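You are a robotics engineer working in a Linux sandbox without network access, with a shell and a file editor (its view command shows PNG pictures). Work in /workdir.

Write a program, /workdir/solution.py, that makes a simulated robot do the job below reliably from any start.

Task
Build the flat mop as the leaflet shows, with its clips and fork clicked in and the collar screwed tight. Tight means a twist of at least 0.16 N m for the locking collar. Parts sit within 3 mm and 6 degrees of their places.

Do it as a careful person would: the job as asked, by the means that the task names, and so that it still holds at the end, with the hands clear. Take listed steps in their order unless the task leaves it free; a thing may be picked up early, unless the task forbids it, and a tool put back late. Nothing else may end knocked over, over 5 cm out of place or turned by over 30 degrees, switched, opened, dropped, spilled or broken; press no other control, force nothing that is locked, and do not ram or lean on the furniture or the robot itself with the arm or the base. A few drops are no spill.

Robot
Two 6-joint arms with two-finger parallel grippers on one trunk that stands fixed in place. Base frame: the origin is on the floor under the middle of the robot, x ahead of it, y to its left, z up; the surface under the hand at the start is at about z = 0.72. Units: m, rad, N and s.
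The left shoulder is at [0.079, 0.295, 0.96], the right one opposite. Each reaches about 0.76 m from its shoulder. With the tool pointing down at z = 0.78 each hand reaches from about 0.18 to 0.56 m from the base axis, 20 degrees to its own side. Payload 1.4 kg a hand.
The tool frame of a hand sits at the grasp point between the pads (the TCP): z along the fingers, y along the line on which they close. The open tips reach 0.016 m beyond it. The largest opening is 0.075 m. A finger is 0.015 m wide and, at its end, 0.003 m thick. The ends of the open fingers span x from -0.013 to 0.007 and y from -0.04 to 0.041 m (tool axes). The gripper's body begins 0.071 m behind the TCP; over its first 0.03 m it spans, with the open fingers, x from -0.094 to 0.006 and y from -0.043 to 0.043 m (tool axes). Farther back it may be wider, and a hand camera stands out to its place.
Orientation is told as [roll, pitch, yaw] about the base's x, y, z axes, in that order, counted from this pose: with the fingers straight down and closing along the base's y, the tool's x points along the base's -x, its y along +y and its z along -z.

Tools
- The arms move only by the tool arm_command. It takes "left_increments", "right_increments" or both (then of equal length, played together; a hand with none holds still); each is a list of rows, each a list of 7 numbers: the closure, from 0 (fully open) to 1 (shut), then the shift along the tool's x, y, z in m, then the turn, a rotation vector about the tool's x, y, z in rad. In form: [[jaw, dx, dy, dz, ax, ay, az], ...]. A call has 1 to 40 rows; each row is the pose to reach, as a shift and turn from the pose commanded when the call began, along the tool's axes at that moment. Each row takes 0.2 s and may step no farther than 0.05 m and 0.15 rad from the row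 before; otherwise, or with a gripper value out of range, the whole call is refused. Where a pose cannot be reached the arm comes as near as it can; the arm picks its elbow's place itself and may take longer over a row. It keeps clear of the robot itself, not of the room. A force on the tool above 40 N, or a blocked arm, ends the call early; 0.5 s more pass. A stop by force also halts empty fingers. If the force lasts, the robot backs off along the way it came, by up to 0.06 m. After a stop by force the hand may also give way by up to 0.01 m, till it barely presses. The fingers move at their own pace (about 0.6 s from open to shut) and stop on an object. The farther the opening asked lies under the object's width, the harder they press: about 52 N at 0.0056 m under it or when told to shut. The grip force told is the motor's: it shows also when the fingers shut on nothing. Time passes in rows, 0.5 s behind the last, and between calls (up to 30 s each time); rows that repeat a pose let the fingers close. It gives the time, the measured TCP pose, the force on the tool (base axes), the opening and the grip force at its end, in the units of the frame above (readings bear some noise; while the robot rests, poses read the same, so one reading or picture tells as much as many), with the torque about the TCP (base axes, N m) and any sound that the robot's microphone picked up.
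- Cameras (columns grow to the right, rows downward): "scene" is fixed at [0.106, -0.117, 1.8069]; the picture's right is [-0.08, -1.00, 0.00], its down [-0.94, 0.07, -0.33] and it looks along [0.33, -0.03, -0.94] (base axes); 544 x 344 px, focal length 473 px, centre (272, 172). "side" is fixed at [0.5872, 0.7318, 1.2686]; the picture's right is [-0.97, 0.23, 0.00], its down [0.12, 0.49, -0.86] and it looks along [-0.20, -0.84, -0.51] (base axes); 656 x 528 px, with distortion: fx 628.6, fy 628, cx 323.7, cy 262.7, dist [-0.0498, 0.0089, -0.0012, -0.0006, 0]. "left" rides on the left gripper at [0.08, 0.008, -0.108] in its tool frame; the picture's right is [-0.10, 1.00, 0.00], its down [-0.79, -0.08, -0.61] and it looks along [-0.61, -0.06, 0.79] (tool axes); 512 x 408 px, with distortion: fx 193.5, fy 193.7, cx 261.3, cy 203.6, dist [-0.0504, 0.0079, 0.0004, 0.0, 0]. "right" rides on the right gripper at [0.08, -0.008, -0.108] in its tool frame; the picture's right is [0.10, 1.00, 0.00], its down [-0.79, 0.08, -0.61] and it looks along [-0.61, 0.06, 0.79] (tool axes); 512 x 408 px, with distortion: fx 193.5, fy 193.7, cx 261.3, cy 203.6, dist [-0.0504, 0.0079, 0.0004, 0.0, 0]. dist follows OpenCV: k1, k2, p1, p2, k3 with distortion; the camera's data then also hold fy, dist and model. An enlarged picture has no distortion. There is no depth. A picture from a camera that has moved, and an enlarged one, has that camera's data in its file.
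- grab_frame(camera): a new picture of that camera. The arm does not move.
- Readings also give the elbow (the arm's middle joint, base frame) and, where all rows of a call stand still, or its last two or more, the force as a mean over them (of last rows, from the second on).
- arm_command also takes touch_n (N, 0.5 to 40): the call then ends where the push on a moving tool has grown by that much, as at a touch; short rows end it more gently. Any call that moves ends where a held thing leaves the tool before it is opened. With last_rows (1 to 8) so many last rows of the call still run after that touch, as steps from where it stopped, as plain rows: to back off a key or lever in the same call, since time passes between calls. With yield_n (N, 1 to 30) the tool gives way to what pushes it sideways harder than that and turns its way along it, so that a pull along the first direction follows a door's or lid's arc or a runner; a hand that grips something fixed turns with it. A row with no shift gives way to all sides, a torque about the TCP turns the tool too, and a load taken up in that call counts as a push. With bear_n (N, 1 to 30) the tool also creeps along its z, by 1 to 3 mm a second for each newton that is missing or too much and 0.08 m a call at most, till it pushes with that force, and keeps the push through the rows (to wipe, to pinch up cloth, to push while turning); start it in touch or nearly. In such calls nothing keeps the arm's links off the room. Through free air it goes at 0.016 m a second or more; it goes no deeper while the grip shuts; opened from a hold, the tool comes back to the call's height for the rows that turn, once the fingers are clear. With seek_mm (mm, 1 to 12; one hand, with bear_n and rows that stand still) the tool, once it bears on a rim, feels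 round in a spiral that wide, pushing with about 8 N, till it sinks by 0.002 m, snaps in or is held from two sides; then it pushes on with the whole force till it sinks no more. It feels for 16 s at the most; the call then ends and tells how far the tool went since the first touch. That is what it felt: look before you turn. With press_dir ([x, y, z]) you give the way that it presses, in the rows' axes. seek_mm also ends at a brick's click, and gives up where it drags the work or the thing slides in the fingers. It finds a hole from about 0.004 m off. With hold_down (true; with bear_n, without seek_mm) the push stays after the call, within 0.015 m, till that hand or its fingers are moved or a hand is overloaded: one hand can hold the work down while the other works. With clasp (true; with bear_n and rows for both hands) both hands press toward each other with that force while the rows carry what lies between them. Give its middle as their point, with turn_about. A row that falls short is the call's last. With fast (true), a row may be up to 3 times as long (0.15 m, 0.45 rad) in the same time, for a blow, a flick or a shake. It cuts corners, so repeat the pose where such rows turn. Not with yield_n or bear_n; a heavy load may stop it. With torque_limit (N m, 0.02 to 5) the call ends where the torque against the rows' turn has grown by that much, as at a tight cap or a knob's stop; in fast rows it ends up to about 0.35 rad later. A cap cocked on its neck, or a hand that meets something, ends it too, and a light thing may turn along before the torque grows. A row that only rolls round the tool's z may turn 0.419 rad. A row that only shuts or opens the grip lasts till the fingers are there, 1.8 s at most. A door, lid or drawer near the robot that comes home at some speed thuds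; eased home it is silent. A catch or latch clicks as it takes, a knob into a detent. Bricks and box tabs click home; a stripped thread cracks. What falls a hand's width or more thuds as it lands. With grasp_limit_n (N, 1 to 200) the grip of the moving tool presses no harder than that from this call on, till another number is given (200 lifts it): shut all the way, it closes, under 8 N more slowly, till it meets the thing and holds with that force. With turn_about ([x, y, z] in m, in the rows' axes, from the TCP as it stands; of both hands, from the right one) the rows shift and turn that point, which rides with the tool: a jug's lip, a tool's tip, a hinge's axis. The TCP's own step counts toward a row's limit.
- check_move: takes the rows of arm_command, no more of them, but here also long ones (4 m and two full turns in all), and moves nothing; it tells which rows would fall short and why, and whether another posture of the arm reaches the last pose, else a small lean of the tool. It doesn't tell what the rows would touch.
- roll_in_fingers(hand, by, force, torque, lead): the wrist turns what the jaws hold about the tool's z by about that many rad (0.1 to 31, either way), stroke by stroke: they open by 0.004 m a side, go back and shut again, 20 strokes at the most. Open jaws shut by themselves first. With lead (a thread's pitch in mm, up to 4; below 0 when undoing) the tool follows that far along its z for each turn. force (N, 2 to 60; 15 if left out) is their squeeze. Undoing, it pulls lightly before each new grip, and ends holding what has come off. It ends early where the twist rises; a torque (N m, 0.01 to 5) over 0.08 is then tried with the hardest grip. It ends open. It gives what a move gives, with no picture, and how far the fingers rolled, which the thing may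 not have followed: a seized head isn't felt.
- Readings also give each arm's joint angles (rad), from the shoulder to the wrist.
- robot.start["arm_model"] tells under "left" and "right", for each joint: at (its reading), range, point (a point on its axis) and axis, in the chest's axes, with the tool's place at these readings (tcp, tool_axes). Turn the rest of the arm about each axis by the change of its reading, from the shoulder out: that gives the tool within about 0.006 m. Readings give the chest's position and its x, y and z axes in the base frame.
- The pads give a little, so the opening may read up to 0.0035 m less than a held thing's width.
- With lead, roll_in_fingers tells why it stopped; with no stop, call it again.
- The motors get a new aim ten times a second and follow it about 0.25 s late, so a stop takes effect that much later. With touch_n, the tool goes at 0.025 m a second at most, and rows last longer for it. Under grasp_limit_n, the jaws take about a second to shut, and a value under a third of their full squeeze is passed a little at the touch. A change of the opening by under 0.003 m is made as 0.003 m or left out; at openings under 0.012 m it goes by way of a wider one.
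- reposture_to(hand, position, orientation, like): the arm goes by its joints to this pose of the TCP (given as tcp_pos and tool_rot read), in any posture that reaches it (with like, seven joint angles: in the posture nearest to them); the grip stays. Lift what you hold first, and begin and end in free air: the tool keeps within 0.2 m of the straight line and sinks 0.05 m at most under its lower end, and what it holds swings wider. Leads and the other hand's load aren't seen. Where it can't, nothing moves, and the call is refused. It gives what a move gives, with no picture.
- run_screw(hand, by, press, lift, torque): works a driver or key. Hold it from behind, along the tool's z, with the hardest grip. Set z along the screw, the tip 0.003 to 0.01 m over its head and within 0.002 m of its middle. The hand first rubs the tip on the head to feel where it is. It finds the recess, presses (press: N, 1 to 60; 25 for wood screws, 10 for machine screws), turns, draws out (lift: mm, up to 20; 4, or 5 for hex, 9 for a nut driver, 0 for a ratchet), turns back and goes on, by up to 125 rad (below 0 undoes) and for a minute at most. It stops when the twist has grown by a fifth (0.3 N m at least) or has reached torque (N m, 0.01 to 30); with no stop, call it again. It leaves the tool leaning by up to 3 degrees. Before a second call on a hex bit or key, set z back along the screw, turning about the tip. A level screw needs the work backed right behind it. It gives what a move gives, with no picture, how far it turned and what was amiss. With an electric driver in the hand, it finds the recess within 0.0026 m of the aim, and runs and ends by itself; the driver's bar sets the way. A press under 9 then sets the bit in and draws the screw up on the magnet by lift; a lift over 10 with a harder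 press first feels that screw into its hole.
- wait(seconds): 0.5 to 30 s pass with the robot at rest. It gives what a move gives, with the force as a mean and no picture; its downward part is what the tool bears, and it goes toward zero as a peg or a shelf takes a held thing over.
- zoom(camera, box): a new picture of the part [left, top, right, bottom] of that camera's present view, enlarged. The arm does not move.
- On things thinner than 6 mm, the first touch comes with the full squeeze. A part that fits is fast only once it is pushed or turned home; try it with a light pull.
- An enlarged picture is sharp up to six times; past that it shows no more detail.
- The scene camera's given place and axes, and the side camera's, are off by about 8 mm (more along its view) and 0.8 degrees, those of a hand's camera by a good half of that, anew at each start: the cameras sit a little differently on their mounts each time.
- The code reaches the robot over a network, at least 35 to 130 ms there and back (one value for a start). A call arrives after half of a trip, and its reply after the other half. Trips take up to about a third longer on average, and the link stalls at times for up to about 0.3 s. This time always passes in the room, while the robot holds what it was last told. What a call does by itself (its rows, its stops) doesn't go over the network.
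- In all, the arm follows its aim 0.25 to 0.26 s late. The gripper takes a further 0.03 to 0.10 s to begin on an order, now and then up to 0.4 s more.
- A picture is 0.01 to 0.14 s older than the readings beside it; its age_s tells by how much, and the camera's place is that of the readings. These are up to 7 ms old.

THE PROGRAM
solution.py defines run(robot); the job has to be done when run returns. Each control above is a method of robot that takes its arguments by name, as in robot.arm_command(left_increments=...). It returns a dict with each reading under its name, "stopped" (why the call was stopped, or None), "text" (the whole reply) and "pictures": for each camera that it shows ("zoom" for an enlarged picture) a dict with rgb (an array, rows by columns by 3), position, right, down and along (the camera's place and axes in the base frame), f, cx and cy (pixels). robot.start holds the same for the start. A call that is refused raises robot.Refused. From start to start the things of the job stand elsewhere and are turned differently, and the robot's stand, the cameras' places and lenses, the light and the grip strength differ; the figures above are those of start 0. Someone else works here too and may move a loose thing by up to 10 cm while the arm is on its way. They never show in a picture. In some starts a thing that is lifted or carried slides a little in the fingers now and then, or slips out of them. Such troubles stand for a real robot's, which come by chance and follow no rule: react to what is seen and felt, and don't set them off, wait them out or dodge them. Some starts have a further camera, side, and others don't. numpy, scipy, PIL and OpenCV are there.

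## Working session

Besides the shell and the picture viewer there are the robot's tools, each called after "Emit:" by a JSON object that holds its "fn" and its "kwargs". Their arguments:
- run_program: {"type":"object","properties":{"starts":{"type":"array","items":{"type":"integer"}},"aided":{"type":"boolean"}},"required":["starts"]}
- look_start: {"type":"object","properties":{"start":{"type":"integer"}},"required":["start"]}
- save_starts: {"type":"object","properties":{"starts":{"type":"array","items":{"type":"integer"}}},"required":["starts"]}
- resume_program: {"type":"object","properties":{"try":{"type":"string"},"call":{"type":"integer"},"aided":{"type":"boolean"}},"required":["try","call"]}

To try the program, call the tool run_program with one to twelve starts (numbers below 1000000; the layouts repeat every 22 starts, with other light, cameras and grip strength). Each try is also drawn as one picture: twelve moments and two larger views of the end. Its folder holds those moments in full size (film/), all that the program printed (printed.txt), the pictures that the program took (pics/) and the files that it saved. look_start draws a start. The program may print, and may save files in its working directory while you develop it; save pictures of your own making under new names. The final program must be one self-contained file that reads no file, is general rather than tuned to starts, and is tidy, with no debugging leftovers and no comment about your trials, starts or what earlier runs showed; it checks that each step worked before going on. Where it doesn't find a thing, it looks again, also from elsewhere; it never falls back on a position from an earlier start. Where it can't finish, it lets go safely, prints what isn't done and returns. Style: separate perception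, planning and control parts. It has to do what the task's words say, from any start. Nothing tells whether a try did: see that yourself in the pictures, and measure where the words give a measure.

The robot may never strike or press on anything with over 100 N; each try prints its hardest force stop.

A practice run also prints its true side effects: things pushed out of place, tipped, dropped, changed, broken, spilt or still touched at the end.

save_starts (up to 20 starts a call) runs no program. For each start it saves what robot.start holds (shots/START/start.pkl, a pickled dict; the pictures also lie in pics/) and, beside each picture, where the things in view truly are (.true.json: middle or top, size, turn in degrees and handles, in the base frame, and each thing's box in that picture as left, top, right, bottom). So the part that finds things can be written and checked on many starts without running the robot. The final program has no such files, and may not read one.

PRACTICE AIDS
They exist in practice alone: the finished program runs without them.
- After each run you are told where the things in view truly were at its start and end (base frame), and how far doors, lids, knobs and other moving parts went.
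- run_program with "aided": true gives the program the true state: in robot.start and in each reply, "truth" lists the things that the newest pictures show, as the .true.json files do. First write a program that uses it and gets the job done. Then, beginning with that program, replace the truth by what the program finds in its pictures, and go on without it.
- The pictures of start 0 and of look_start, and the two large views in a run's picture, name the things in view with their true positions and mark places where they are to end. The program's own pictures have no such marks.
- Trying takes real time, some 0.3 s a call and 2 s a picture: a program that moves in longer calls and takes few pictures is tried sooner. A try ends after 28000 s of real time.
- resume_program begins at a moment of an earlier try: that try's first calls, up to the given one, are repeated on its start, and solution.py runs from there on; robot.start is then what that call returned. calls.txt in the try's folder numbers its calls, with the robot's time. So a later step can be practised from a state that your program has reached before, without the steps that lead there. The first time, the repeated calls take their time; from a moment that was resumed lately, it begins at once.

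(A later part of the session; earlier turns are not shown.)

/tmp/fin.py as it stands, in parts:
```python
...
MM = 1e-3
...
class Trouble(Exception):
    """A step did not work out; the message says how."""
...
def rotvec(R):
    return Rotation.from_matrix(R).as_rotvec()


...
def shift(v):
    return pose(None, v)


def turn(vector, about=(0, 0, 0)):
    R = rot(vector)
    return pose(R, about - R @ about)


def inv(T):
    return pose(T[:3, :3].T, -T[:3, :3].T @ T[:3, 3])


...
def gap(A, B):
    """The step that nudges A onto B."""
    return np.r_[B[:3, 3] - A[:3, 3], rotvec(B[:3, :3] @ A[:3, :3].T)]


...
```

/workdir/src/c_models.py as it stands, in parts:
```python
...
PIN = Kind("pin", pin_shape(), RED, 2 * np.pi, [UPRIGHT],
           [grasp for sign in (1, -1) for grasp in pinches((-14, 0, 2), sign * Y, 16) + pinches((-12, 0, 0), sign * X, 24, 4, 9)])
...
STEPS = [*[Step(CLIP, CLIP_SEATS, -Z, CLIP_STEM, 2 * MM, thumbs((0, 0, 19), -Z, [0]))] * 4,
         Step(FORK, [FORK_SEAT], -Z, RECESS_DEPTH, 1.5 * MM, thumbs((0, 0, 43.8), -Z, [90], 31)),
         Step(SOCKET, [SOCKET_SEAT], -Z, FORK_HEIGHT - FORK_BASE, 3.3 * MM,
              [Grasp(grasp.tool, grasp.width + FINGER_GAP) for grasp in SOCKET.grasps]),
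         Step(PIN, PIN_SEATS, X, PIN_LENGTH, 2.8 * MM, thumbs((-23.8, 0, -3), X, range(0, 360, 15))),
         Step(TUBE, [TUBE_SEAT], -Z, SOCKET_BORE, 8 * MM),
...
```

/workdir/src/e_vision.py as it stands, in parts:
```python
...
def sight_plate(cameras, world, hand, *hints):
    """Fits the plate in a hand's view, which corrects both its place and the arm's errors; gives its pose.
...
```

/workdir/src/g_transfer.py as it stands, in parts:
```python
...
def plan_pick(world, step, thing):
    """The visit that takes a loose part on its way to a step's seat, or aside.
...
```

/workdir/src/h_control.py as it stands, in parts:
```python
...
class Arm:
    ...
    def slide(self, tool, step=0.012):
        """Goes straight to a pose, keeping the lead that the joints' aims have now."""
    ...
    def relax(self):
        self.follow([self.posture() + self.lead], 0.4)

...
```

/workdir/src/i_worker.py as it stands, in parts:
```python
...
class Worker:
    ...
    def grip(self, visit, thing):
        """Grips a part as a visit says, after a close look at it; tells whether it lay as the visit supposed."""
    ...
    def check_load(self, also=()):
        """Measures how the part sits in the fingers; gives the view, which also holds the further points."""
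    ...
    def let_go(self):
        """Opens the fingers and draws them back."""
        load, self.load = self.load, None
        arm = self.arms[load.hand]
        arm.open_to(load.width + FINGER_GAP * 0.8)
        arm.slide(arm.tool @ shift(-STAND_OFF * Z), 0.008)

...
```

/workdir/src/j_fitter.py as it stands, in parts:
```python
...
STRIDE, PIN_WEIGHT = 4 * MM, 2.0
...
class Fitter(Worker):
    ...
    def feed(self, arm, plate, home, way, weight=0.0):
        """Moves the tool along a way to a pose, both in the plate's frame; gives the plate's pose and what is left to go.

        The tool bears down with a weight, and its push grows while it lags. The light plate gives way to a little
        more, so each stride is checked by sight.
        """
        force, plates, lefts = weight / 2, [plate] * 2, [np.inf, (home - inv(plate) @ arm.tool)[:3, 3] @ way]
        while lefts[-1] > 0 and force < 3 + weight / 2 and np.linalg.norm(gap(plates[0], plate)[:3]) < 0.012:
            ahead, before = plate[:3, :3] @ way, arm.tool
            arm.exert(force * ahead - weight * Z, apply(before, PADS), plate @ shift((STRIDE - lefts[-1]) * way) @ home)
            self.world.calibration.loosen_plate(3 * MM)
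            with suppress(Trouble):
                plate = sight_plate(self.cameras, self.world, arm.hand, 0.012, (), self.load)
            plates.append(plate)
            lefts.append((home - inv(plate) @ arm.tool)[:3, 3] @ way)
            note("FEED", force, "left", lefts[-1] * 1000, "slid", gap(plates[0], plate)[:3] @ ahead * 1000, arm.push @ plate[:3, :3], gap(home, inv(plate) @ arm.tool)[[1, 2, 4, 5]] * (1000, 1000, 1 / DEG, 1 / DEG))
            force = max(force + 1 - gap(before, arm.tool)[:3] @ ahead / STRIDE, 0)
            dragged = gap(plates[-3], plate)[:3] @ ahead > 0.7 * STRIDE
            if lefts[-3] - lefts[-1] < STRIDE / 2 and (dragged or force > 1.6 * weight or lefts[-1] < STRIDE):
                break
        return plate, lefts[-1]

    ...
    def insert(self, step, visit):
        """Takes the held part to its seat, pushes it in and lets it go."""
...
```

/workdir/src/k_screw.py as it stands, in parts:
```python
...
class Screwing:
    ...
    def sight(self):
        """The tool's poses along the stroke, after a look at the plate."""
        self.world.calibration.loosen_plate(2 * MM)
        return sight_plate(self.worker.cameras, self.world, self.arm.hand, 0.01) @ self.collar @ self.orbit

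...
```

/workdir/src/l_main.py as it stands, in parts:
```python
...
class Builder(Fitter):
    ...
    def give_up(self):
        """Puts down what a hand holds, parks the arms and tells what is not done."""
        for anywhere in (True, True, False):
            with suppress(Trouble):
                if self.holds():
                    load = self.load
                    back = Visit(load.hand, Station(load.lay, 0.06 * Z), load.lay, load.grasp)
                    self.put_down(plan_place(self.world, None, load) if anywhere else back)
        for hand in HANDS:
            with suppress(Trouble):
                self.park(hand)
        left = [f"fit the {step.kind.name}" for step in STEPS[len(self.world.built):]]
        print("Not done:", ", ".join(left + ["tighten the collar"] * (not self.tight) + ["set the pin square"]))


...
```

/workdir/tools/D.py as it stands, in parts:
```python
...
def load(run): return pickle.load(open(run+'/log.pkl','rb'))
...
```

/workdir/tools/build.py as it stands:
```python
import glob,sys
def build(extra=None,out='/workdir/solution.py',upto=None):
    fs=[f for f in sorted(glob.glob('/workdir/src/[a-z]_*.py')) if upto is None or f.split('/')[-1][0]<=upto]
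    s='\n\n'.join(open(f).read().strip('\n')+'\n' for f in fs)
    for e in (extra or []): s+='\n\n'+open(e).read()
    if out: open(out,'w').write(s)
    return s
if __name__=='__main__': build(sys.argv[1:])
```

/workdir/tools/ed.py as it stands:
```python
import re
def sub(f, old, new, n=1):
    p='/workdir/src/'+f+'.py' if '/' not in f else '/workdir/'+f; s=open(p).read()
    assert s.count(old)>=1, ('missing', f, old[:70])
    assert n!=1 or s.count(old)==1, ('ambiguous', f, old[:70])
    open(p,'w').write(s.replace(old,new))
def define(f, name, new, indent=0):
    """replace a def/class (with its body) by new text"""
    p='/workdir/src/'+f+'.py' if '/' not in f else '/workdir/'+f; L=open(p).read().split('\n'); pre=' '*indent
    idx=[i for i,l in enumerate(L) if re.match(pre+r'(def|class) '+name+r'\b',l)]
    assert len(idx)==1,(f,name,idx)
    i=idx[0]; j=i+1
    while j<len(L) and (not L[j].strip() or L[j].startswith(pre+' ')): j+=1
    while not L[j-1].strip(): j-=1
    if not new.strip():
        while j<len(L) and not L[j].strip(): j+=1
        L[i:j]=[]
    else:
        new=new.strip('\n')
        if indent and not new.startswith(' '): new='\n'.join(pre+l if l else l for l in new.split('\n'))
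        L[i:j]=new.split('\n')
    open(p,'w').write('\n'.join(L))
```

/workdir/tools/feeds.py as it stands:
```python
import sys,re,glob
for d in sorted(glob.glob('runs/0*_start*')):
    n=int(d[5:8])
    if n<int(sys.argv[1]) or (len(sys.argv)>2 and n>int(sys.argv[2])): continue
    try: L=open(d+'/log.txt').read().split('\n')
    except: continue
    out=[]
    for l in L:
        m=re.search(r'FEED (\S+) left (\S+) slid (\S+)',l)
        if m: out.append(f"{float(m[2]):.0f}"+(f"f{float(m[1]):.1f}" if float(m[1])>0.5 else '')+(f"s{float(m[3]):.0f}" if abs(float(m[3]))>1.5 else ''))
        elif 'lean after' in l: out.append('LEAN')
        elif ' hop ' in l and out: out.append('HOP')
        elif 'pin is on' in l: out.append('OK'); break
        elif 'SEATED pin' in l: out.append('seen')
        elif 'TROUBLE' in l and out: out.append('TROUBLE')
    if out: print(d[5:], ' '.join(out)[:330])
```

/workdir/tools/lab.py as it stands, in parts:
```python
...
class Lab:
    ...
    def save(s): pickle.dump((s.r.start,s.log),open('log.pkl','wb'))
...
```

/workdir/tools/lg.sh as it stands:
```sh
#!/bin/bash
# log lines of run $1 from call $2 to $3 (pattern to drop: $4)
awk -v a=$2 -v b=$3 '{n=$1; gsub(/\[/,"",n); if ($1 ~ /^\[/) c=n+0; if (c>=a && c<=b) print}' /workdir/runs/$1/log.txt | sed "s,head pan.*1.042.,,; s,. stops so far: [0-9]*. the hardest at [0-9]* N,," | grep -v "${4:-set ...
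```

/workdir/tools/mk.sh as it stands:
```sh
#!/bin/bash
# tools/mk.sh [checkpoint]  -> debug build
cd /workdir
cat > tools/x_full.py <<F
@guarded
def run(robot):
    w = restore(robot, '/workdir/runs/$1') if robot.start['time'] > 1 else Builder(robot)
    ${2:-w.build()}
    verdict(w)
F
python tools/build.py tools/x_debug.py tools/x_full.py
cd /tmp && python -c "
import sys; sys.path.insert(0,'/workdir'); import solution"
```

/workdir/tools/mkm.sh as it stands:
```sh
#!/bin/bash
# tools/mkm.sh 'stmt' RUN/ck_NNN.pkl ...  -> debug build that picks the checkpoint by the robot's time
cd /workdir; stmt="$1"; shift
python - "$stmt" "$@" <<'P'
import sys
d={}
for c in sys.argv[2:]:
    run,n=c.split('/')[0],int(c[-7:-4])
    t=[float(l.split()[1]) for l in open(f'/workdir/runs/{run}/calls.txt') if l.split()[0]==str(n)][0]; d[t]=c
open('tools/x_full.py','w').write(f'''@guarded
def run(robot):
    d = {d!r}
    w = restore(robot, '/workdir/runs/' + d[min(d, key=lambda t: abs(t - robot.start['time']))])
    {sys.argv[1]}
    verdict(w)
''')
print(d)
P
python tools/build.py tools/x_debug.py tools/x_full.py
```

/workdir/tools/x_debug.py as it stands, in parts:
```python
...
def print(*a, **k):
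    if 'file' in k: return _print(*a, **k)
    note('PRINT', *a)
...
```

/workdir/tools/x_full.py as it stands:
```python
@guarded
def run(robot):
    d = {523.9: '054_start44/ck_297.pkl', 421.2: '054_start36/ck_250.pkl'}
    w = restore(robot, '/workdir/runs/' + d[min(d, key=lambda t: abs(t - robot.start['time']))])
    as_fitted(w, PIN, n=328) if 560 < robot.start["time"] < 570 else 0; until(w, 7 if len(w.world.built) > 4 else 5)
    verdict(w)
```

```bash
cd /workdir && python tools/feeds.py 55; cat runs/055_start44/printed.txt | head -20; tools/lg.sh 055_start44 328 420 "settle\|cmd .*| $\|CHECKPOINT\|fused\|lead\|plate 0.[6-9]" 150 | head -70; tools/lg.sh 057_start36 270 300 "settle\|cmd .*| $\|CHECKPOINT\|fused\|plate 0.[6-9]" 200 | tail -22
```

```text
055_start44 seen 26s2 26f1.0s2 TROUBLE seen 31s2 31f0.9s3 TROUBLE seen 25s2 25f0.9s3 TROUBLE seen 24s2 24f0.9s3 TROUBLE seen 26s2 26f1.0s3 TROUBLE seen 26s2 25f0.9s3 TROUBLE seen 27s2 26f0.9s3 TROUBLE seen 26s2 26f0.9s3 TROUBLE seen 26s2 26f1.0s3 TROUBLE seen 29s2 29f1.1s3 TROUBLE
056_start44 5 4 -1f0.6 35f1.0 32f0.8 31f1.0 24f1.6 21f1.1 17f1.2 13f1.0 9f1.0 5f1.1 0f1.0 -0f1.0 seen OK
[332] SEATED pin [-29.79 0.07 -6.88 8.83 -11.22 0.15] 0.853 err [2.3 31.5 4.8] true [0.462, -0.133, 0.758] yaw -89.0 tilt 13
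[336] SEATED socket [0.21 1.32 0.68 1.31 1.42 -0.09] 0.933 err [1.9 0.2 0.] true [0.461, -0.092, 0.783] yaw 92.0 tilt 2
[336] plan r-11,r7,r0,r0 cost 6.677 at [0.47 -0.16 0.77] spare 66
[340] thing 0.97 0.90 n97 pin err [3.4 0.9 -0.7] true [0.462, -0.133, 0.758] yaw -89.0 tilt 13 yaw 91.2
[343] pick miss [0.01 0.18 -0.31]
[344] pick miss [-0.46 0.37 -0.03]
[345] pick miss [-0.23 1.1 -0.43]
[349] FEED 0.500 left 25.820 slid 1.693 [-0.15 1.61 -2.7] [-0.61 4.2 -0.38 0.19]
[351] FEED 1.033 left 25.734 slid 2.399 [-1.75 1.65 -2.6] [-0.44 3.98 -0.58 0.04]
[354] PRINT Trouble: the pin sticks in the fork.
[354] TROUBLE the pin sticks in the fork 
[367] search stand [0.7]
[367] search collar [0.71]
[367] found tube 0.650 [0.51 -0.33 0.83] err [3.3 0.1 0.6] true [0.508, -0.328, 0.834] yaw -101.0 tilt 0
[367] found collar 0.705 [0.51 -0.43 0.73] err [1.7 -0.6 0.7] true [0.511, -0.432, 0.733] yaw 143.0 tilt 0
[367] found stand 0.699 [0.51 -0.33 0.75] err [1.9 0.1 0.6] true [0.508, -0.328, 0.745] yaw -101.0 tilt 0
[367] found leaflet 0.710 [0.76 -0.4 0.86] 
[367] wall -0.684
[370] SEATED pin [-24.58 -0.2 -4.96 37.31 -10.52 3.7] 0.487 err [2.6 30.8 4.2] true [0.462, -0.131, 0.758] yaw -89.0 tilt 13
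[373] SEATED socket [0.92 0.01 0.18 0.39 0.74 1.12] 0.739 err [4.3 -2. -0.2] true [0.461, -0.09, 0.783] yaw 92.0 tilt 2
[373] plan r-11,r33,r0,r0 cost 7.301 at [0.47 -0.15 0.77] spare 52
[377] thing 0.92 0.92 n96 pin err [3.1 0.6 -0.6] true [0.462, -0.131, 0.758] yaw -89.0 tilt 13 yaw 91.8
[380] pick miss [0.28 -0.28 0.85]
[381] pick miss [-0.98 -0.95 -0.36]
[382] pick miss [-1.74 0.04 0.17]
[386] FEED 0.500 left 31.420 slid 2.195 [-0.77 1.02 -1.8] [0.3 6.03 0. -0.14]
[388] FEED 0.947 left 31.306 slid 3.196 [-0.62 -1.39 -1.6] [0.11 5.57 -0.36 -0.06]
[391] PRINT Trouble: the pin sticks in the fork.
[391] TROUBLE the pin sticks in the fork 
[404] search stand [0.83]
[404] search collar [0.8]
[404] found tube 0.650 [0.51 -0.33 0.84] err [4.2 -1.3 1.2] true [0.508, -0.328, 0.834] yaw -101.0 tilt 0
[404] found collar 0.805 [0.51 -0.43 0.73] err [1.1 -1.5 0.7] true [0.511, -0.432, 0.733] yaw 143.0 tilt 0
[404] found stand 0.826 [0.51 -0.33 0.75] err [1.1 -0.7 1.3] true [0.508, -0.328, 0.745] yaw -101.0 tilt 0
[404] found leaflet 0.710 [0.76 -0.4 0.86] 
[404] wall -0.684
[407] SEATED pin [-31.13 -0.1 -6.69 5.16 -9.32 -0.71] 0.803 err [3.2 31.8 3.7] true [0.462, -0.131, 0.758] yaw -89.0 tilt 13
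[410] SEATED socket [-0.45 -0.11 1.5 0.2 -0.12 -0.29] 0.781 err [3.4 1. 0.7] true [0.461, -0.089, 0.783] yaw 92.0 tilt 2
[410] plan r-9,r3,r0,r0 cost 6.665 at [0.47 -0.16 0.77] spare 63
[414] thing 1.00 0.91 n100 pin err [3.7 0.5 -0.8] true [0.462, -0.131, 0.758] yaw -89.0 tilt 13 yaw 90.6
[416] pick miss [-0.42 -0.31 0.45]
[417] pick miss [-1.25 0.32 0.57]
[418] pick miss [-0.26 -0.79 -0.99]
[270] slid? 0.556 0.646 [0.53 0.3 -0.83] -2.718
[270] load 0.80 0.49 n121 [-0.5 0.1 -0.69 0.08 -0.08 0.06] err [-3.1 -0.3 2.] true [0.362, -0.063, 0.762] yaw 101.0 tilt 4
[271] line 3 [-0.06 -0.07 -0.31] [-0.06 -0.21 -0.12]
[272] IN fork entered 5.884 of 12.000 [1.2 -3.4 -2.5]
[273] nudged 6.821 [-0. -0.4 -4.6]
[274] LACK 1.161 [2.1 -1.1 -5.5]
[275] PRESS 9 [357.7 -62.76 760.35] [0.2 1.4 -8.8] False
[276] PRESS 14 [357.18 -62.04 759.16] [0.8 0.1 -14.5] False
[277] cmd left 5 {} F [-1.6 0.1 14.3] T [0.04 -0.01 -0.03] w 42.7 | left hand out of reach, approached as far as the arm can: row 2 (row 2: the arm would meet the robot's body; short by 0.013 m and 0.
[282] SEATED fork [-0.12 -0.56 1.27 -0.95 0.12 -0.15] 0.786 err [-1.6 -0.4 -0.5] true [0.361, -0.063, 0.752] yaw 101.0 tilt 0
[287] lead [-5.44 9.02 -1.03 -0.56 -3.12 -5.07] run [1. -1. -1. 1. 1. 1.] q [0.63 0.7 1.54 0.88 -0.02 0.42] [0.42 -1.9 -3.05]
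[290] lead [-1.95 6.84 3.91 -5.81 -5.14 -1.95] run [1. -1. -1. 1. 1. 1.] q [0.62 0.73 1.55 0.84 -0.03 0.41] [-0.88 -0.6 -3.66]
[293] PRESS 8 [359.92 -64.16 774.33] [-1. -1.5 -9.9] False
[294] cmd right 5 {} F [-0.4 0.4 15.8] T [-0.28 -0.04 0.02] w 31.2 | heard: snap
[294] PRESS 16 [359.49 -64.35 772.44] [0.4 -0.4 -15.8] True
[299] SEATED fork [-0.1 -0.48 0.35 -0.93 -0.1 -0.01] 0.849 err [-1.8 -0.8 0.7] true [0.361, -0.063, 0.751] yaw 101.0 tilt 0
[299] PRINT The fork has clicked in.
[300] VERDICT so [-451 -83 30] y-36 t0 | pi [-99 -136 -1] y-63 t0 | tu [-276 -171 105] y0 t0 | cl [-95 -23 10] y0 t0 | cl [95 -24 10] y0 t0 | cl [95 22 10] y0 t0 | cl [-95 23 10] y0 t0 | fo [0 0 22] y
[300] END
```

```bash
cd /workdir && cat > /tmp/e5.py <<'E'
import sys; sys.path.insert(0,'tools')
from ed import *
define('j_fitter', 'draw_pin', '''
def draw_pin(self, fitting):
    """Grips the pin that has not gone home, levels it and draws it out. If that fails, it counts as fitted again."""
    world, step, seat, pin = self.world, fitting.step, fitting.seat, self.world.loose[-1]
    try:
        if not any(self.grip(plan_pick(world, step, pin), pin) for _ in range(2)):
            raise Trouble("the pin does not stay where it is")
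        arm = self.arms[self.load.hand]
        plate = sight_plate(self.cameras, world, arm.hand, 0.012, [self.check_load()], self.load)
        off = inv(plate @ seat) @ arm.tool @ self.load.pose
        level = turn(X * rotvec(off[:3, :3])) @ inv(self.load.pose)
        arm.slide(plate @ seat @ shift(X * off[:3, 3]) @ level, 0.002)
        outside = seat @ shift(-(step.depth + 0.01) * X) @ level
        _, left = self.feed(arm, plate, outside, -seat[:3, 0], PIN_WEIGHT)
        arm.relax()
        if left > 7 * MM:
            raise Trouble("the pin sticks in the fork")
    except Trouble:
        world.built.append((PIN, seat))
        self.last = fitting
        if self.load:
            self.let_go()
        raise
''', 4)
E
python /tmp/e5.py; tools/mkm.sh 'as_fitted(w, PIN, n=328) if 560 < robot.start["time"] < 570 else 0; globals().update(MOST_TROUBLES=4); until(w, 7 if len(w.world.built) > 4 else 5)' 054_start44/ck_297.pkl 054_start36/ck_250.pkl
```

```text
{523.9: '054_start44/ck_297.pkl', 421.2: '054_start36/ck_250.pkl'}
```

Emit:
{"fn": "resume_program", "kwargs": {"try": "054_start44", "call": 328, "aided": true}}

```text
start 44: the program ran to its end; ended at 808 s after 149 calls; force stops 0; side effects: none; picture: runs/058_start44/film.png
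truly, at the start (base frame, m): mop plate middle [0.462, -0.093, 0.729], turned -89.0 degrees; handle socket middle [0.645, -0.103, 0.759], turned 95.0 degrees; pivot pin middle [0.448, 0.175, 0.728], turned 70.0 degrees; handle tube middle [0.508, -0.328, 0.834], turned -101.0 degrees; cloth clip middle [0.404, 0.083, 0.73], turned 164.0 degrees; cloth clip middle [0.634, -0.046, 0.73], turned 58.0 degrees; cloth clip middle [0.571, 0.071, 0.73], turned -161.0 degrees; cloth clip middle [0.392, 0.264, 0.73], turned -153.0 degrees; swivel fork middle [0.547, 0.167, 0.736], turned -36.0 degrees; locking collar middle [0.511, -0.432, 0.733], turned 143.0 degrees; brown card box lid flap middle [0.533, 0.325, 0.721], turned to 0.0 degrees (shut 90.0, open 0.0); brown card box right lid wing middle [0.432, 0.421, 0.721], turned to 0.0 degrees (shut 90.0, open 0.0); brown card box lid middle [0.533, 0.424, 0.721], turned to 0.0 degrees (shut 90.0, open 0.0); handle stand middle [0.508, -0.328, 0.745], turned -101.0 degrees; brown card box right back ear middle [0.422, 0.528, 0.721], turned to 0.0 degrees (shut 90.0, open 0.0); brown card box left lid wing middle [0.634, 0.421, 0.721], turned to 0.0 degrees (shut 90.0, open 0.0)
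truly, at the end (base frame, m): mop plate middle [0.461, -0.091, 0.729], turned -88.0 degrees; handle socket middle [0.461, -0.09, 0.783], turned 93.0 degrees; pivot pin middle [0.462, -0.128, 0.759], turned -89.0 degrees; handle tube middle [0.508, -0.328, 0.834], turned -101.0 degrees; cloth clip middle [0.486, -0.185, 0.739], turned 96.0 degrees; cloth clip middle [0.44, -0.186, 0.739], turned 26.0 degrees; cloth clip middle [0.435, 0.004, 0.738], turned 160.0 degrees; cloth clip middle [0.481, 0.005, 0.739], turned 27.0 degrees; swivel fork middle [0.461, -0.091, 0.751], turned 92.0 degrees; locking collar middle [0.511, -0.432, 0.733], turned 143.0 degrees; brown card box right lid wing middle [0.432, 0.421, 0.721], turned to 0.0 degrees (shut 90.0, open 0.0); brown card box right back ear middle [0.422, 0.528, 0.721], turned to 0.0 degrees (shut 90.0, open 0.0); handle stand middle [0.508, -0.328, 0.745], turned -101.0 degrees; brown card box lid flap middle [0.533, 0.325, 0.721], turned to 0.0 degrees (shut 90.0, open 0.0); brown card box lid middle [0.533, 0.424, 0.721], turned to 0.0 degrees (shut 90.0, open 0.0); brown card box right side middle [0.422, 0.637, 0.721], turned to 0.0 degrees (shut 90.0, open 0.0)
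truly, parts that move: brown card box lid flap turns from 90 (shut) to 0 (open) degrees: 0 at the start, 0 to 0 on the way, 0 at the end; brown card box right lid wing turns from 90 (shut) to 0 (open) degrees: 0 at the start, 0 to 0 on the way, 0 at the end; brown card box lid turns from 90 (shut) to 0 (open) degrees: 0 at the start, 0 to 0 on the way, 0 at the end; brown card box right back ear turns from 90 (shut) to 0 (open) degrees: 0 at the start, 0 to 0 on the way, 0 at the end; brown card box left lid wing turns from 90 (shut) to 0 (open) degrees: 0 at the start, 0 to 0 on the way, 0 at the end; brown card box right side turns from 90 (shut) to 0 (open) degrees: 0 at the start, 0 to 0 on the way, 0 at the end
```

```bash
cd /workdir && python tools/feeds.py 58; tools/lg.sh 058_start44 328 480 "settle\|cmd .*| $\|CHECKPOINT\|fused\|lead\|plate 0.[6-9]\|found\|search\|wall\|pick miss\|slid?" 170 | head -60; cat > /tmp/s.py <<'E'
from PIL import Image
import glob,re
fs=sorted(glob.glob('runs/058_start44/fit_3[4-5]*.jpg'))
print(fs)
ims=[Image.open(n) for n in fs][:6]
out=Image.new('RGB',(520*3,420*2))
for k,i in enumerate(ims): out.paste(i,((k%3)*520,(k//3)*420))
out.save('view/a.png')
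E
python /tmp/s.py
```

```text
058_start44 seen 27f1.0s3 26f1.3s3 TROUBLE seen 28f1.0s3 28f1.3s4 TROUBLE seen TROUBLE seen 30f1.0s3 29f1.4s3 TROUBLE
[332] SEATED pin [-29.8 0.05 -6.86 7.05 -11.12 0.01] 0.886 err [2.3 31.1 4.6] true [0.462, -0.133, 0.758] yaw -89.0 tilt 13
[336] SEATED socket [0.22 1.38 0.79 1.33 1.39 -0.19] 0.937 err [1.9 -0.1 -0.2] true [0.461, -0.092, 0.783] yaw 92.0 tilt 2
[336] plan r-11,r3,r0,r0 cost 6.666 at [0.47 -0.16 0.77] spare 57
[340] thing 1.00 0.90 n97 pin err [3.2 0.8 -0.7] true [0.462, -0.133, 0.758] yaw -89.0 tilt 13 yaw 91.0
[348] load 0.97 0.93 n68 [0.4 -0.17 0.66 0.09 -0.16 -0.1] err [2.9 -0.3 -0.7] true [0.462, -0.131, 0.758] yaw -89.0 tilt 13
[352] FEED 1.000 left 26.578 slid 2.786 [-1.29 0.32 -1.5] [-0.16 -1.26 -0.35 0.]
[354] FEED 1.307 left 26.186 slid 3.382 [-1.78 0.64 -2.01] [-0.23 -1.21 -0.31 0.04]
[357] PRINT Trouble: the pin sticks in the fork.
[357] TROUBLE the pin sticks in the fork 
[373] SEATED pin [-27.73 -0.21 -5.25 9.22 -10.37 2.73] 0.607 err [2.3 30.9 4.] true [0.462, -0.132, 0.758] yaw -89.0 tilt 13
[376] SEATED socket [0.83 -0.04 0.22 0.38 0.65 1.03] 0.723 err [3.7 -1.9 -0.5] true [0.461, -0.091, 0.783] yaw 92.0 tilt 2
[376] plan r-10,r7,r0,r0 cost 6.670 at [0.47 -0.16 0.77] spare 60
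[380] thing 0.96 0.89 n95 pin err [3.1 0.8 -0.7] true [0.462, -0.132, 0.758] yaw -89.0 tilt 13 yaw 91.2
[387] load 1.00 0.93 n58 [-0.01 -0.03 0.89 -0.16 0.11 0.2] err [3.7 0.6 -1.6] true [0.462, -0.131, 0.758] yaw -89.0 tilt 13
[391] FEED 1.000 left 28.041 slid 3.335 [-2.54 2.65 -1.51] [-0.92 -2.19 -0.38 0.08]
[393] FEED 1.291 left 27.791 slid 3.726 [-0.43 -1.4 -1.9] [-0.53 -2.29 -0.39 -0.26]
[396] PRINT Trouble: the pin sticks in the fork.
[396] TROUBLE the pin sticks in the fork 
[412] SEATED pin [-28.83 -0.49 -5.93 3.6 -8.37 0.09] 0.796 err [2.5 28.6 3.1] true [0.462, -0.129, 0.759] yaw -89.0 tilt 10
[415] SEATED socket [-1.01 -0.27 -1.51 -0.16 1.74 -0.56] 0.829 err [2.8 1.2 0.5] true [0.461, -0.09, 0.783] yaw 92.0 tilt 2
[415] plan r14,r22,r0,r0 cost 4.450 at [0.47 -0.15 0.77] spare 77
[420] thing 0.86 0.70 n28 pin err [2.6 -3.4 -0.6] true [0.462, -0.129, 0.759] yaw -89.0 tilt 10 yaw 91.6
[428] load 0.00 0.00 n0 [0. 0. 0. 0. 0. 0.] err [2.5 -3.5 -2.1] true [0.462, -0.129, 0.759] yaw -88.0 tilt 8
[430] PRINT Trouble: the pin is not seen in the fingers.
[430] TROUBLE the pin is not seen in the fingers 
[446] SEATED pin [-30.92 -0.77 -6.19 -35.4 -10.85 -3.31] 0.476 err [2.7 27.9 2.9] true [0.462, -0.129, 0.759] yaw -88.0 tilt 9
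[449] SEATED socket [-1.05 0.65 0.02 1.36 1.49 0.95] 0.922 err [3.7 -0. -0.4] true [0.461, -0.091, 0.783] yaw 92.0 tilt 1
[449] plan r17,r-22,r0,r0 cost 6.883 at [0.46 -0.16 0.77] spare 127
[453] thing 1.00 0.94 n94 pin err [4.3 1.1 -1.2] true [0.462, -0.129, 0.759] yaw -88.0 tilt 9 yaw 93.9
[453] plan r11,r7,r0,r0 cost 6.695 at [0.47 -0.15 0.77] spare 90
[457] thing 1.00 0.91 n95 pin err [3.5 0.8 -0.] true [0.462, -0.129, 0.759] yaw -88.0 tilt 9 yaw 93.5
[466] load 0.97 0.91 n71 [-0.12 -0.1 0.34 0.21 -0.04 -0.17] err [3.5 0.8 -0.4] true [0.462, -0.129, 0.759] yaw -88.0 tilt 9
[470] FEED 1.000 left 29.908 slid 2.616 [-0.33 -1.79 -2.5] [-0.13 -0.78 -0.15 0.23]
[472] FEED 1.387 left 29.020 slid 3.000 [-0.49 0.01 -3.2] [-0.14 -0.98 -0.31 0.03]
[475] PRINT Trouble: the pin sticks in the fork.
[475] TROUBLE the pin sticks in the fork 
[476] PRINT Not done: fit the tube, fit the collar, tighten the collar, set the pin square
[476] VERDICT so [-1 0 54] y1 t1 | pi [37 0 30] y-1 t10 | tu [238 39 105] y0 t0 | cl [95 22 10] y0 t0 | cl [94 -24 10] y0 t0 | cl [-96 -23 9] y0 t0 | cl [-95 23 10] y0 t0
[476] END
['runs/058_start44/fit_340_thing.jpg', 'runs/058_start44/fit_348_load.jpg', 'runs/058_start44/fit_349_plate.jpg', 'runs/058_start44/fit_352_plate.jpg', 'runs/058_start44/fit_354_plate.jpg']
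```

View /workdir/view/a.png

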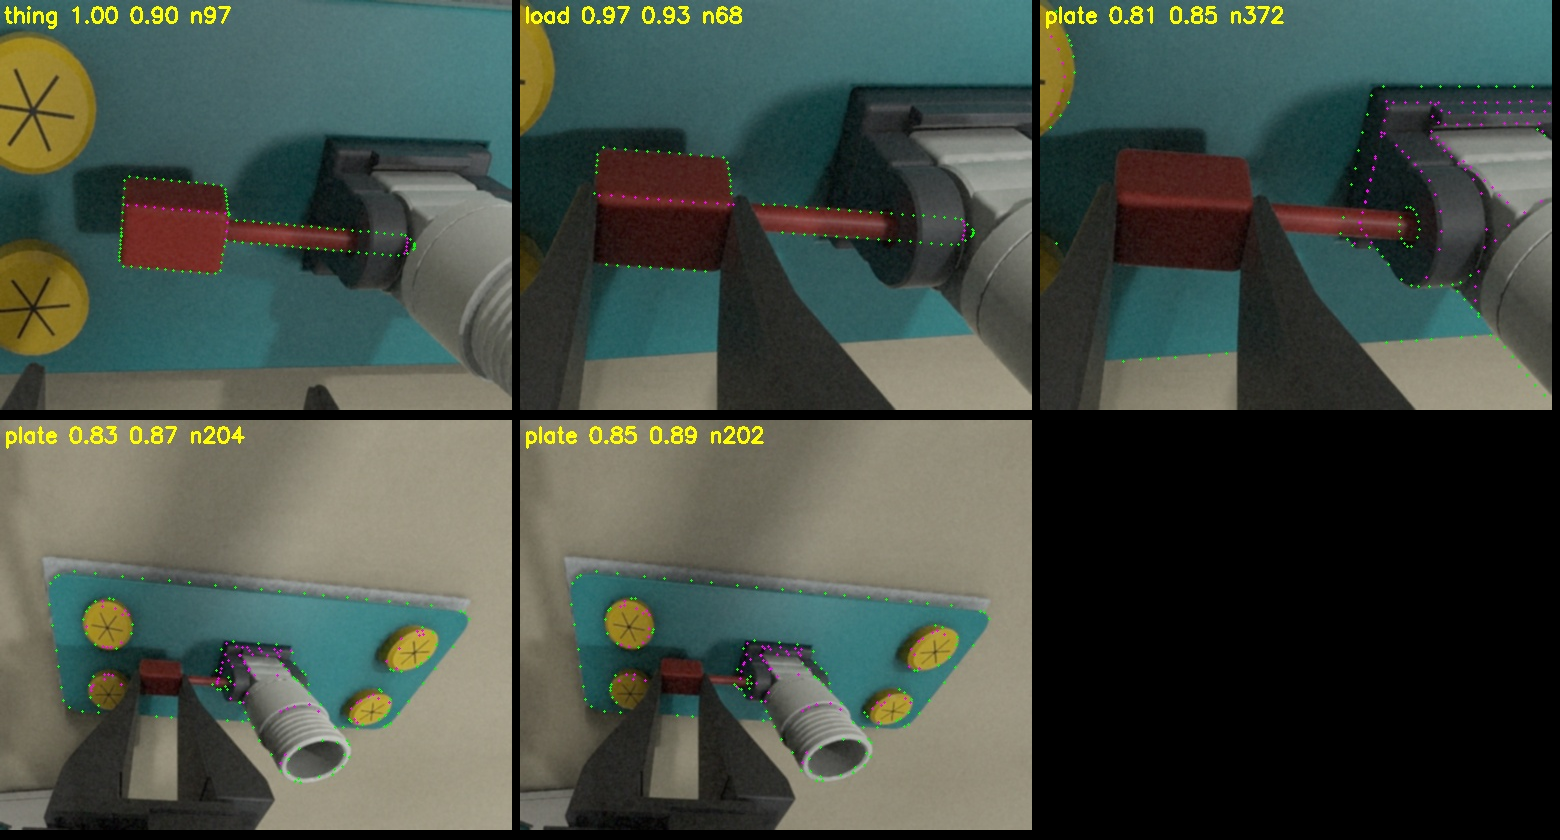

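```bash
cd /workdir && cat > /tmp/e6.py <<'E'
import sys; sys.path.insert(0,'tools')
from ed import *
sub('j_fitter', "force, plates, lefts = weight / 2, [plate] * 2, [np.inf,", "force, plates, lefts = weight / 2, [plate], [np.inf,")
sub('j_fitter', "dragged = gap(plates[-3], plate)[:3] @ ahead > 0.7 * STRIDE", "dragged = len(plates) > 3 and gap(plates[-3], plate)[:3] @ ahead > 0.7 * STRIDE")
sub('j_fitter', """gives way to a little
        more, so each stride is checked by sight.
""", """gives way to a little
        more, so each stride is checked by sight. In the first one, the joints' play looks like such a slide.
""")
E
python /tmp/e6.py; tools/mkm.sh 'as_fitted(w, PIN, n=328) if 560 < robot.start["time"] < 570 else 0; globals().update(MOST_TROUBLES=4); until(w, 7 if len(w.world.built) > 4 else 5)' 054_start44/ck_297.pkl 054_start36/ck_250.pkl
```

```text
{523.9: '054_start44/ck_297.pkl', 421.2: '054_start36/ck_250.pkl'}
```

Emit:
{"fn": "resume_program", "kwargs": {"try": "054_start44", "call": 328, "aided": true}}

```text
start 44: the program ran to its end; ended at 799 s after 168 calls; force stops 0; side effects: none; picture: runs/059_start44/film.png
truly, at the start (base frame, m): mop plate middle [0.462, -0.093, 0.729], turned -89.0 degrees; handle socket middle [0.645, -0.103, 0.759], turned 95.0 degrees; pivot pin middle [0.448, 0.175, 0.728], turned 70.0 degrees; handle tube middle [0.508, -0.328, 0.834], turned -101.0 degrees; cloth clip middle [0.404, 0.083, 0.73], turned 164.0 degrees; cloth clip middle [0.634, -0.046, 0.73], turned 58.0 degrees; cloth clip middle [0.571, 0.071, 0.73], turned -161.0 degrees; cloth clip middle [0.392, 0.264, 0.73], turned -153.0 degrees; swivel fork middle [0.547, 0.167, 0.736], turned -36.0 degrees; locking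 collar middle [0.511, -0.432, 0.733], turned 143.0 degrees; brown card box lid flap middle [0.533, 0.325, 0.721], turned to 0.0 degrees (shut 90.0, open 0.0); brown card box right lid wing middle [0.432, 0.421, 0.721], turned to 0.0 degrees (shut 90.0, open 0.0); brown card box lid middle [0.533, 0.424, 0.721], turned to 0.0 degrees (shut 90.0, open 0.0); handle stand middle [0.508, -0.328, 0.745], turned -101.0 degrees; brown card box right back ear middle [0.422, 0.528, 0.721], turned to 0.0 degrees (shut 90.0, open 0.0); brown card box left lid wing middle [0.634, 0.421, 0.721], turned to 0.0 degrees (shut 90.0, open 0.0)
truly, at the end (base frame, m): mop plate middle [0.461, -0.092, 0.729], turned -88.0 degrees; handle socket middle [0.461, -0.092, 0.783], turned 92.0 degrees; pivot pin middle [0.461, -0.103, 0.762], turned -88.0 degrees; handle tube middle [0.508, -0.328, 0.834], turned -101.0 degrees; cloth clip middle [0.486, -0.186, 0.739], turned 96.0 degrees; cloth clip middle [0.44, -0.188, 0.739], turned 26.0 degrees; cloth clip middle [0.435, 0.003, 0.738], turned 160.0 degrees; cloth clip middle [0.481, 0.004, 0.739], turned 28.0 degrees; swivel fork middle [0.461, -0.092, 0.751], turned 92.0 degrees; locking collar middle [0.511, -0.432, 0.733], turned 143.0 degrees; brown card box right lid wing middle [0.432, 0.421, 0.721], turned to 0.0 degrees (shut 90.0, open 0.0); brown card box right back ear middle [0.422, 0.528, 0.721], turned to 0.0 degrees (shut 90.0, open 0.0); handle stand middle [0.508, -0.328, 0.745], turned -101.0 degrees; brown card box lid flap middle [0.533, 0.325, 0.721], turned to 0.0 degrees (shut 90.0, open 0.0); brown card box lid middle [0.533, 0.424, 0.721], turned to 0.0 degrees (shut 90.0, open 0.0); brown card box right side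 middle [0.422, 0.637, 0.721], turned to 0.0 degrees (shut 90.0, open 0.0)
truly, parts that move: brown card box lid flap turns from 90 (shut) to 0 (open) degrees: 0 at the start, 0 to 0 on the way, 0 at the end; brown card box right lid wing turns from 90 (shut) to 0 (open) degrees: 0 at the start, 0 to 0 on the way, 0 at the end; brown card box lid turns from 90 (shut) to 0 (open) degrees: 0 at the start, 0 to 0 on the way, 0 at the end; brown card box right back ear turns from 90 (shut) to 0 (open) degrees: 0 at the start, 0 to 0 on the way, 0 at the end; brown card box left lid wing turns from 90 (shut) to 0 (open) degrees: 0 at the start, 0 to 0 on the way, 0 at the end; brown card box right side turns from 90 (shut) to 0 (open) degrees: 0 at the start, 0 to 0 on the way, 0 at the end
```

```bash
cd /workdir && python tools/feeds.py 59; cat runs/059_start44/printed.txt | head; tools/lg.sh 059_start44 328 580 "settle\|cmd .*| $\|CHECKPOINT\|fused\|lead\|plate 0.[6-9]\|found\|search\|wall\|pick miss\|slid?" 170 | head -50
```

```text
059_start44 seen 28f1.0s3 26f1.3s3 26f1.9s4 25f2.7s4 TROUBLE seen 27f1.0s3 26f1.3s4 25f2.0s4 23f2.7s4 20f3.3s5 17f3.5s5 13f3.6s5 -6f3.6s3 TROUBLE 8 3 3 -5f1.0 31f1.0 28f0.7 25f1.0 22f1.0 15f1.2 14f0.6 9f1.3 6f0.9 1f1.3 0f1.1 0f1.7s2 seen OK
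[332] SEATED pin [-29.82 0.14 -6.85 7.65 -11.09 -0.07] 0.857 err [2.2 31.3 4.5] true [0.462, -0.133, 0.758] yaw -89.0 tilt 13
[336] SEATED socket [0.31 1.46 0.77 1.37 1.34 0.38] 0.922 err [2.1 0.2 0.] true [0.461, -0.092, 0.783] yaw 92.0 tilt 2
[336] plan r-11,r7,r0,r0 cost 6.676 at [0.46 -0.16 0.77] spare 71
[340] thing 0.98 0.90 n98 pin err [3.5 0.5 -0.1] true [0.462, -0.133, 0.758] yaw -89.0 tilt 13 yaw 91.2
[349] load 0.99 0.92 n64 [0.9 -0.13 1.03 0.23 0.12 -0.38] err [3.5 0.8 -1.1] true [0.462, -0.133, 0.758] yaw -89.0 tilt 13
[353] FEED 1.000 left 27.872 slid 2.750 [-0.38 0.91 -2.7] [-0.34 -1.56 -0.42 0.09]
[355] FEED 1.315 left 26.474 slid 3.227 [-0.25 -2.1 -2.] [-0.54 -1.59 -0.34 -0.14]
[357] FEED 1.856 left 26.257 slid 3.609 [-2.1 -0.45 -2.81] [-0.55 -1.63 -0.44 -0.16]
[359] FEED 2.721 left 25.273 slid 3.743 [-2.94 2.17 -2.31] [-0.64 -1.83 -0.53 -0.14]
[362] PRINT Trouble: the pin sticks in the fork.
[362] TROUBLE the pin sticks in the fork 
[378] SEATED pin [-24.67 -0.3 -4.78 34.87 -10.27 3.94] 0.480 err [2.4 32.7 4.1] true [0.462, -0.134, 0.758] yaw -89.0 tilt 14
[381] SEATED socket [0.74 -0.17 0.24 0.26 0.47 0.95] 0.760 err [4. -1.6 -0.3] true [0.461, -0.092, 0.783] yaw 91.0 tilt 2
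[381] plan r-11,r29,r0,r0 cost 7.227 at [0.47 -0.15 0.77] spare 46
[385] thing 0.89 0.91 n98 pin err [2.6 0.9 -0.5] true [0.462, -0.134, 0.758] yaw -89.0 tilt 14 yaw 91.8
[391] load 0.96 0.96 n64 [0.44 -0.19 -0.87 0.05 -0.13 -0.04] err [2.5 -0. -0.1] true [0.462, -0.133, 0.758] yaw -89.0 tilt 14
[395] FEED 1.000 left 26.565 slid 3.402 [-1.74 2.74 -2.01] [0.44 -0.51 -0.42 0.11]
[397] FEED 1.341 left 25.788 slid 4.042 [0.15 -1.91 -1.39] [0.23 -0.79 -0.82 0.05]
[399] FEED 2.007 left 24.611 slid 4.085 [-1.36 -2.68 -1.49] [0.13 -0.57 -0.63 0.09]
[401] FEED 2.728 left 23.262 slid 4.466 [-1.04 -1.88 -1.59] [0.23 -0.53 -0.47 0.01]
[403] FEED 3.295 left 20.356 slid 4.670 [-2.31 -0.35 -2.] [0.44 -0.42 -0.43 -0.16]
[405] FEED 3.509 left 16.731 slid 4.811 [-2.64 1.96 -3.41] [0.8 -0.42 -0.39 -0.41]
[407] FEED 3.571 left 12.520 slid 4.663 [-2.42 3.05 -3.32] [0.43 -0.3 -0.35 -0.17]
[409] FEED 3.559 left -5.603 slid 3.138 [-0.8 -0.18 -0.9] [0.36 -3.84 2.09 -0.86]
[410] PRINT Trouble: the pin is not in its seat.
[410] TROUBLE the pin is not in its seat 
[423] plan r29,r0,r0 cost 3.113 at [0.39 -0.32 0.74] spare 132
[425] load 0.95 0.96 n91 [0.34 -0.05 -0.69 0.11 -0.15 -0.14] err [3.2 -1.3 -0.] true [0.394, -0.297, 0.752] yaw -91.0 tilt 26
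[428] down [0.78 -0.7 1.88] [6.3 -2.2 -10.]
[432] thing 0.98 0.93 n128 pin err [4.1 -2.4 -0.6] true [0.394, -0.298, 0.728] yaw -89.0 tilt 0 yaw 91.6
[432] plan r0,r0 cost 0.292 at [0.4 -0.33 0.74] spare 185
[436] thing 0.96 0.97 n123 pin err [2.2 -2.9 -0.1] true [0.394, -0.298, 0.728] yaw -89.0 tilt 0 yaw 90.6
[443] load 0.97 0.94 n98 [1.52 0.02 -0.25 -0.13 0.02 0.51] err [2.4 -1.6 0.6] true [0.392, -0.297, 0.753] yaw -90.0 tilt 0
[443] plan r0 cost 0.085 at [0.46 -0.13 0.78] spare 105
[446] load 0.97 0.94 n98 [1.36 0.01 0.01 -0.04 -0. 0.4] err [2.9 -0.2 0.1] true [0.461, -0.157, 0.768] yaw -88.0 tilt 1
[447] line 0 [-5.02 0.63 7.17] [-0.56 -0.32 0.27]
[449] load 0.96 0.94 n98 [1.46 -0.04 -0.12 0.06 0.03 0.38] err [2.7 0.2 0.3] true [0.462, -0.152, 0.761] yaw -88.0 tilt 1
[450] line 1 [1.02 0.62 -0.4] [0.56 0.76 -0.3]
[455] load 0.97 0.95 n98 [1.39 -0.04 0.02 0.09 0.02 0.33] err [3. -0. -0.1] true [0.462, -0.154, 0.761] yaw -88.0 tilt 1
[456] line 2 [-1.19 0.19 -0.38] [0.03 -0.09 -0.04]
[458] FEED 0.000 left 7.772 slid 0.101 [0.05 -1.6 -0.3] [-0.73 0.11 -0.1 0.03]
[460] FEED 0.354 left 3.266 slid 0.386 [0.45 -1.61 0.] [-0.49 0.23 -0.52 -0.05]
[462] FEED 0.153 left 3.034 slid 0.703 [2.15 -1.47 -1.4] [-0.34 0.66 -0.08 -0.19]
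[464] FEED 1.022 left -4.978 slid -0.026 [-0.11 -0.5 0.7] [-0.33 1.01 -0.87 0.35]
[466] FEED 1.000 left 31.119 slid 0.474 [1.18 -0.54 -1.8] [-0.22 -0.01 -0.72 0.1]
[468] FEED 0.663 left 28.331 slid 0.287 [0.97 -0.93 -1.7] [-0.04 0.3 -0.29 -0.3]
[470] FEED 1.026 left 24.656 slid 0.596 [1.37 -0.74 -2.1] [-0.21 0.13 -0.38 -0.15]
[472] FEED 1.023 left 21.561 slid 0.698 [0.97 -0.93 -1.7] [-0.07 0.03 -0.4 -0.19]
[474] FEED 1.219 left 15.149 slid 0.946 [0.56 -1.02 -1.] [0.29 0.09 -0.32 -0.09]
[476] FEED 0.583 left 13.988 slid 1.081 [2.13 -1.87 -1.91] [-0.21 -0.11 -0.27 -0.11]
```

```bash
cd /workdir && cat > /tmp/e7.py <<'E'
import sys; sys.path.insert(0,'tools')
from ed import *
sub('j_fitter', "force < 3 + weight / 2 and", "force < 3 + weight and")
sub('j_fitter', "force > 1.6 * weight or", "force > 2 * weight or")
sub('l_main', """        left = [f"fit the {step.kind.name}" for step in STEPS[len(self.world.built):]]
""", """        fitted = len(self.world.built) - bool(self.last and not self.last.secured)
        left = [f"fit the {step.kind.name}" for step in STEPS[fitted:]]
""")
E
python /tmp/e7.py; tools/mk.sh
```

```text
(no output)
```

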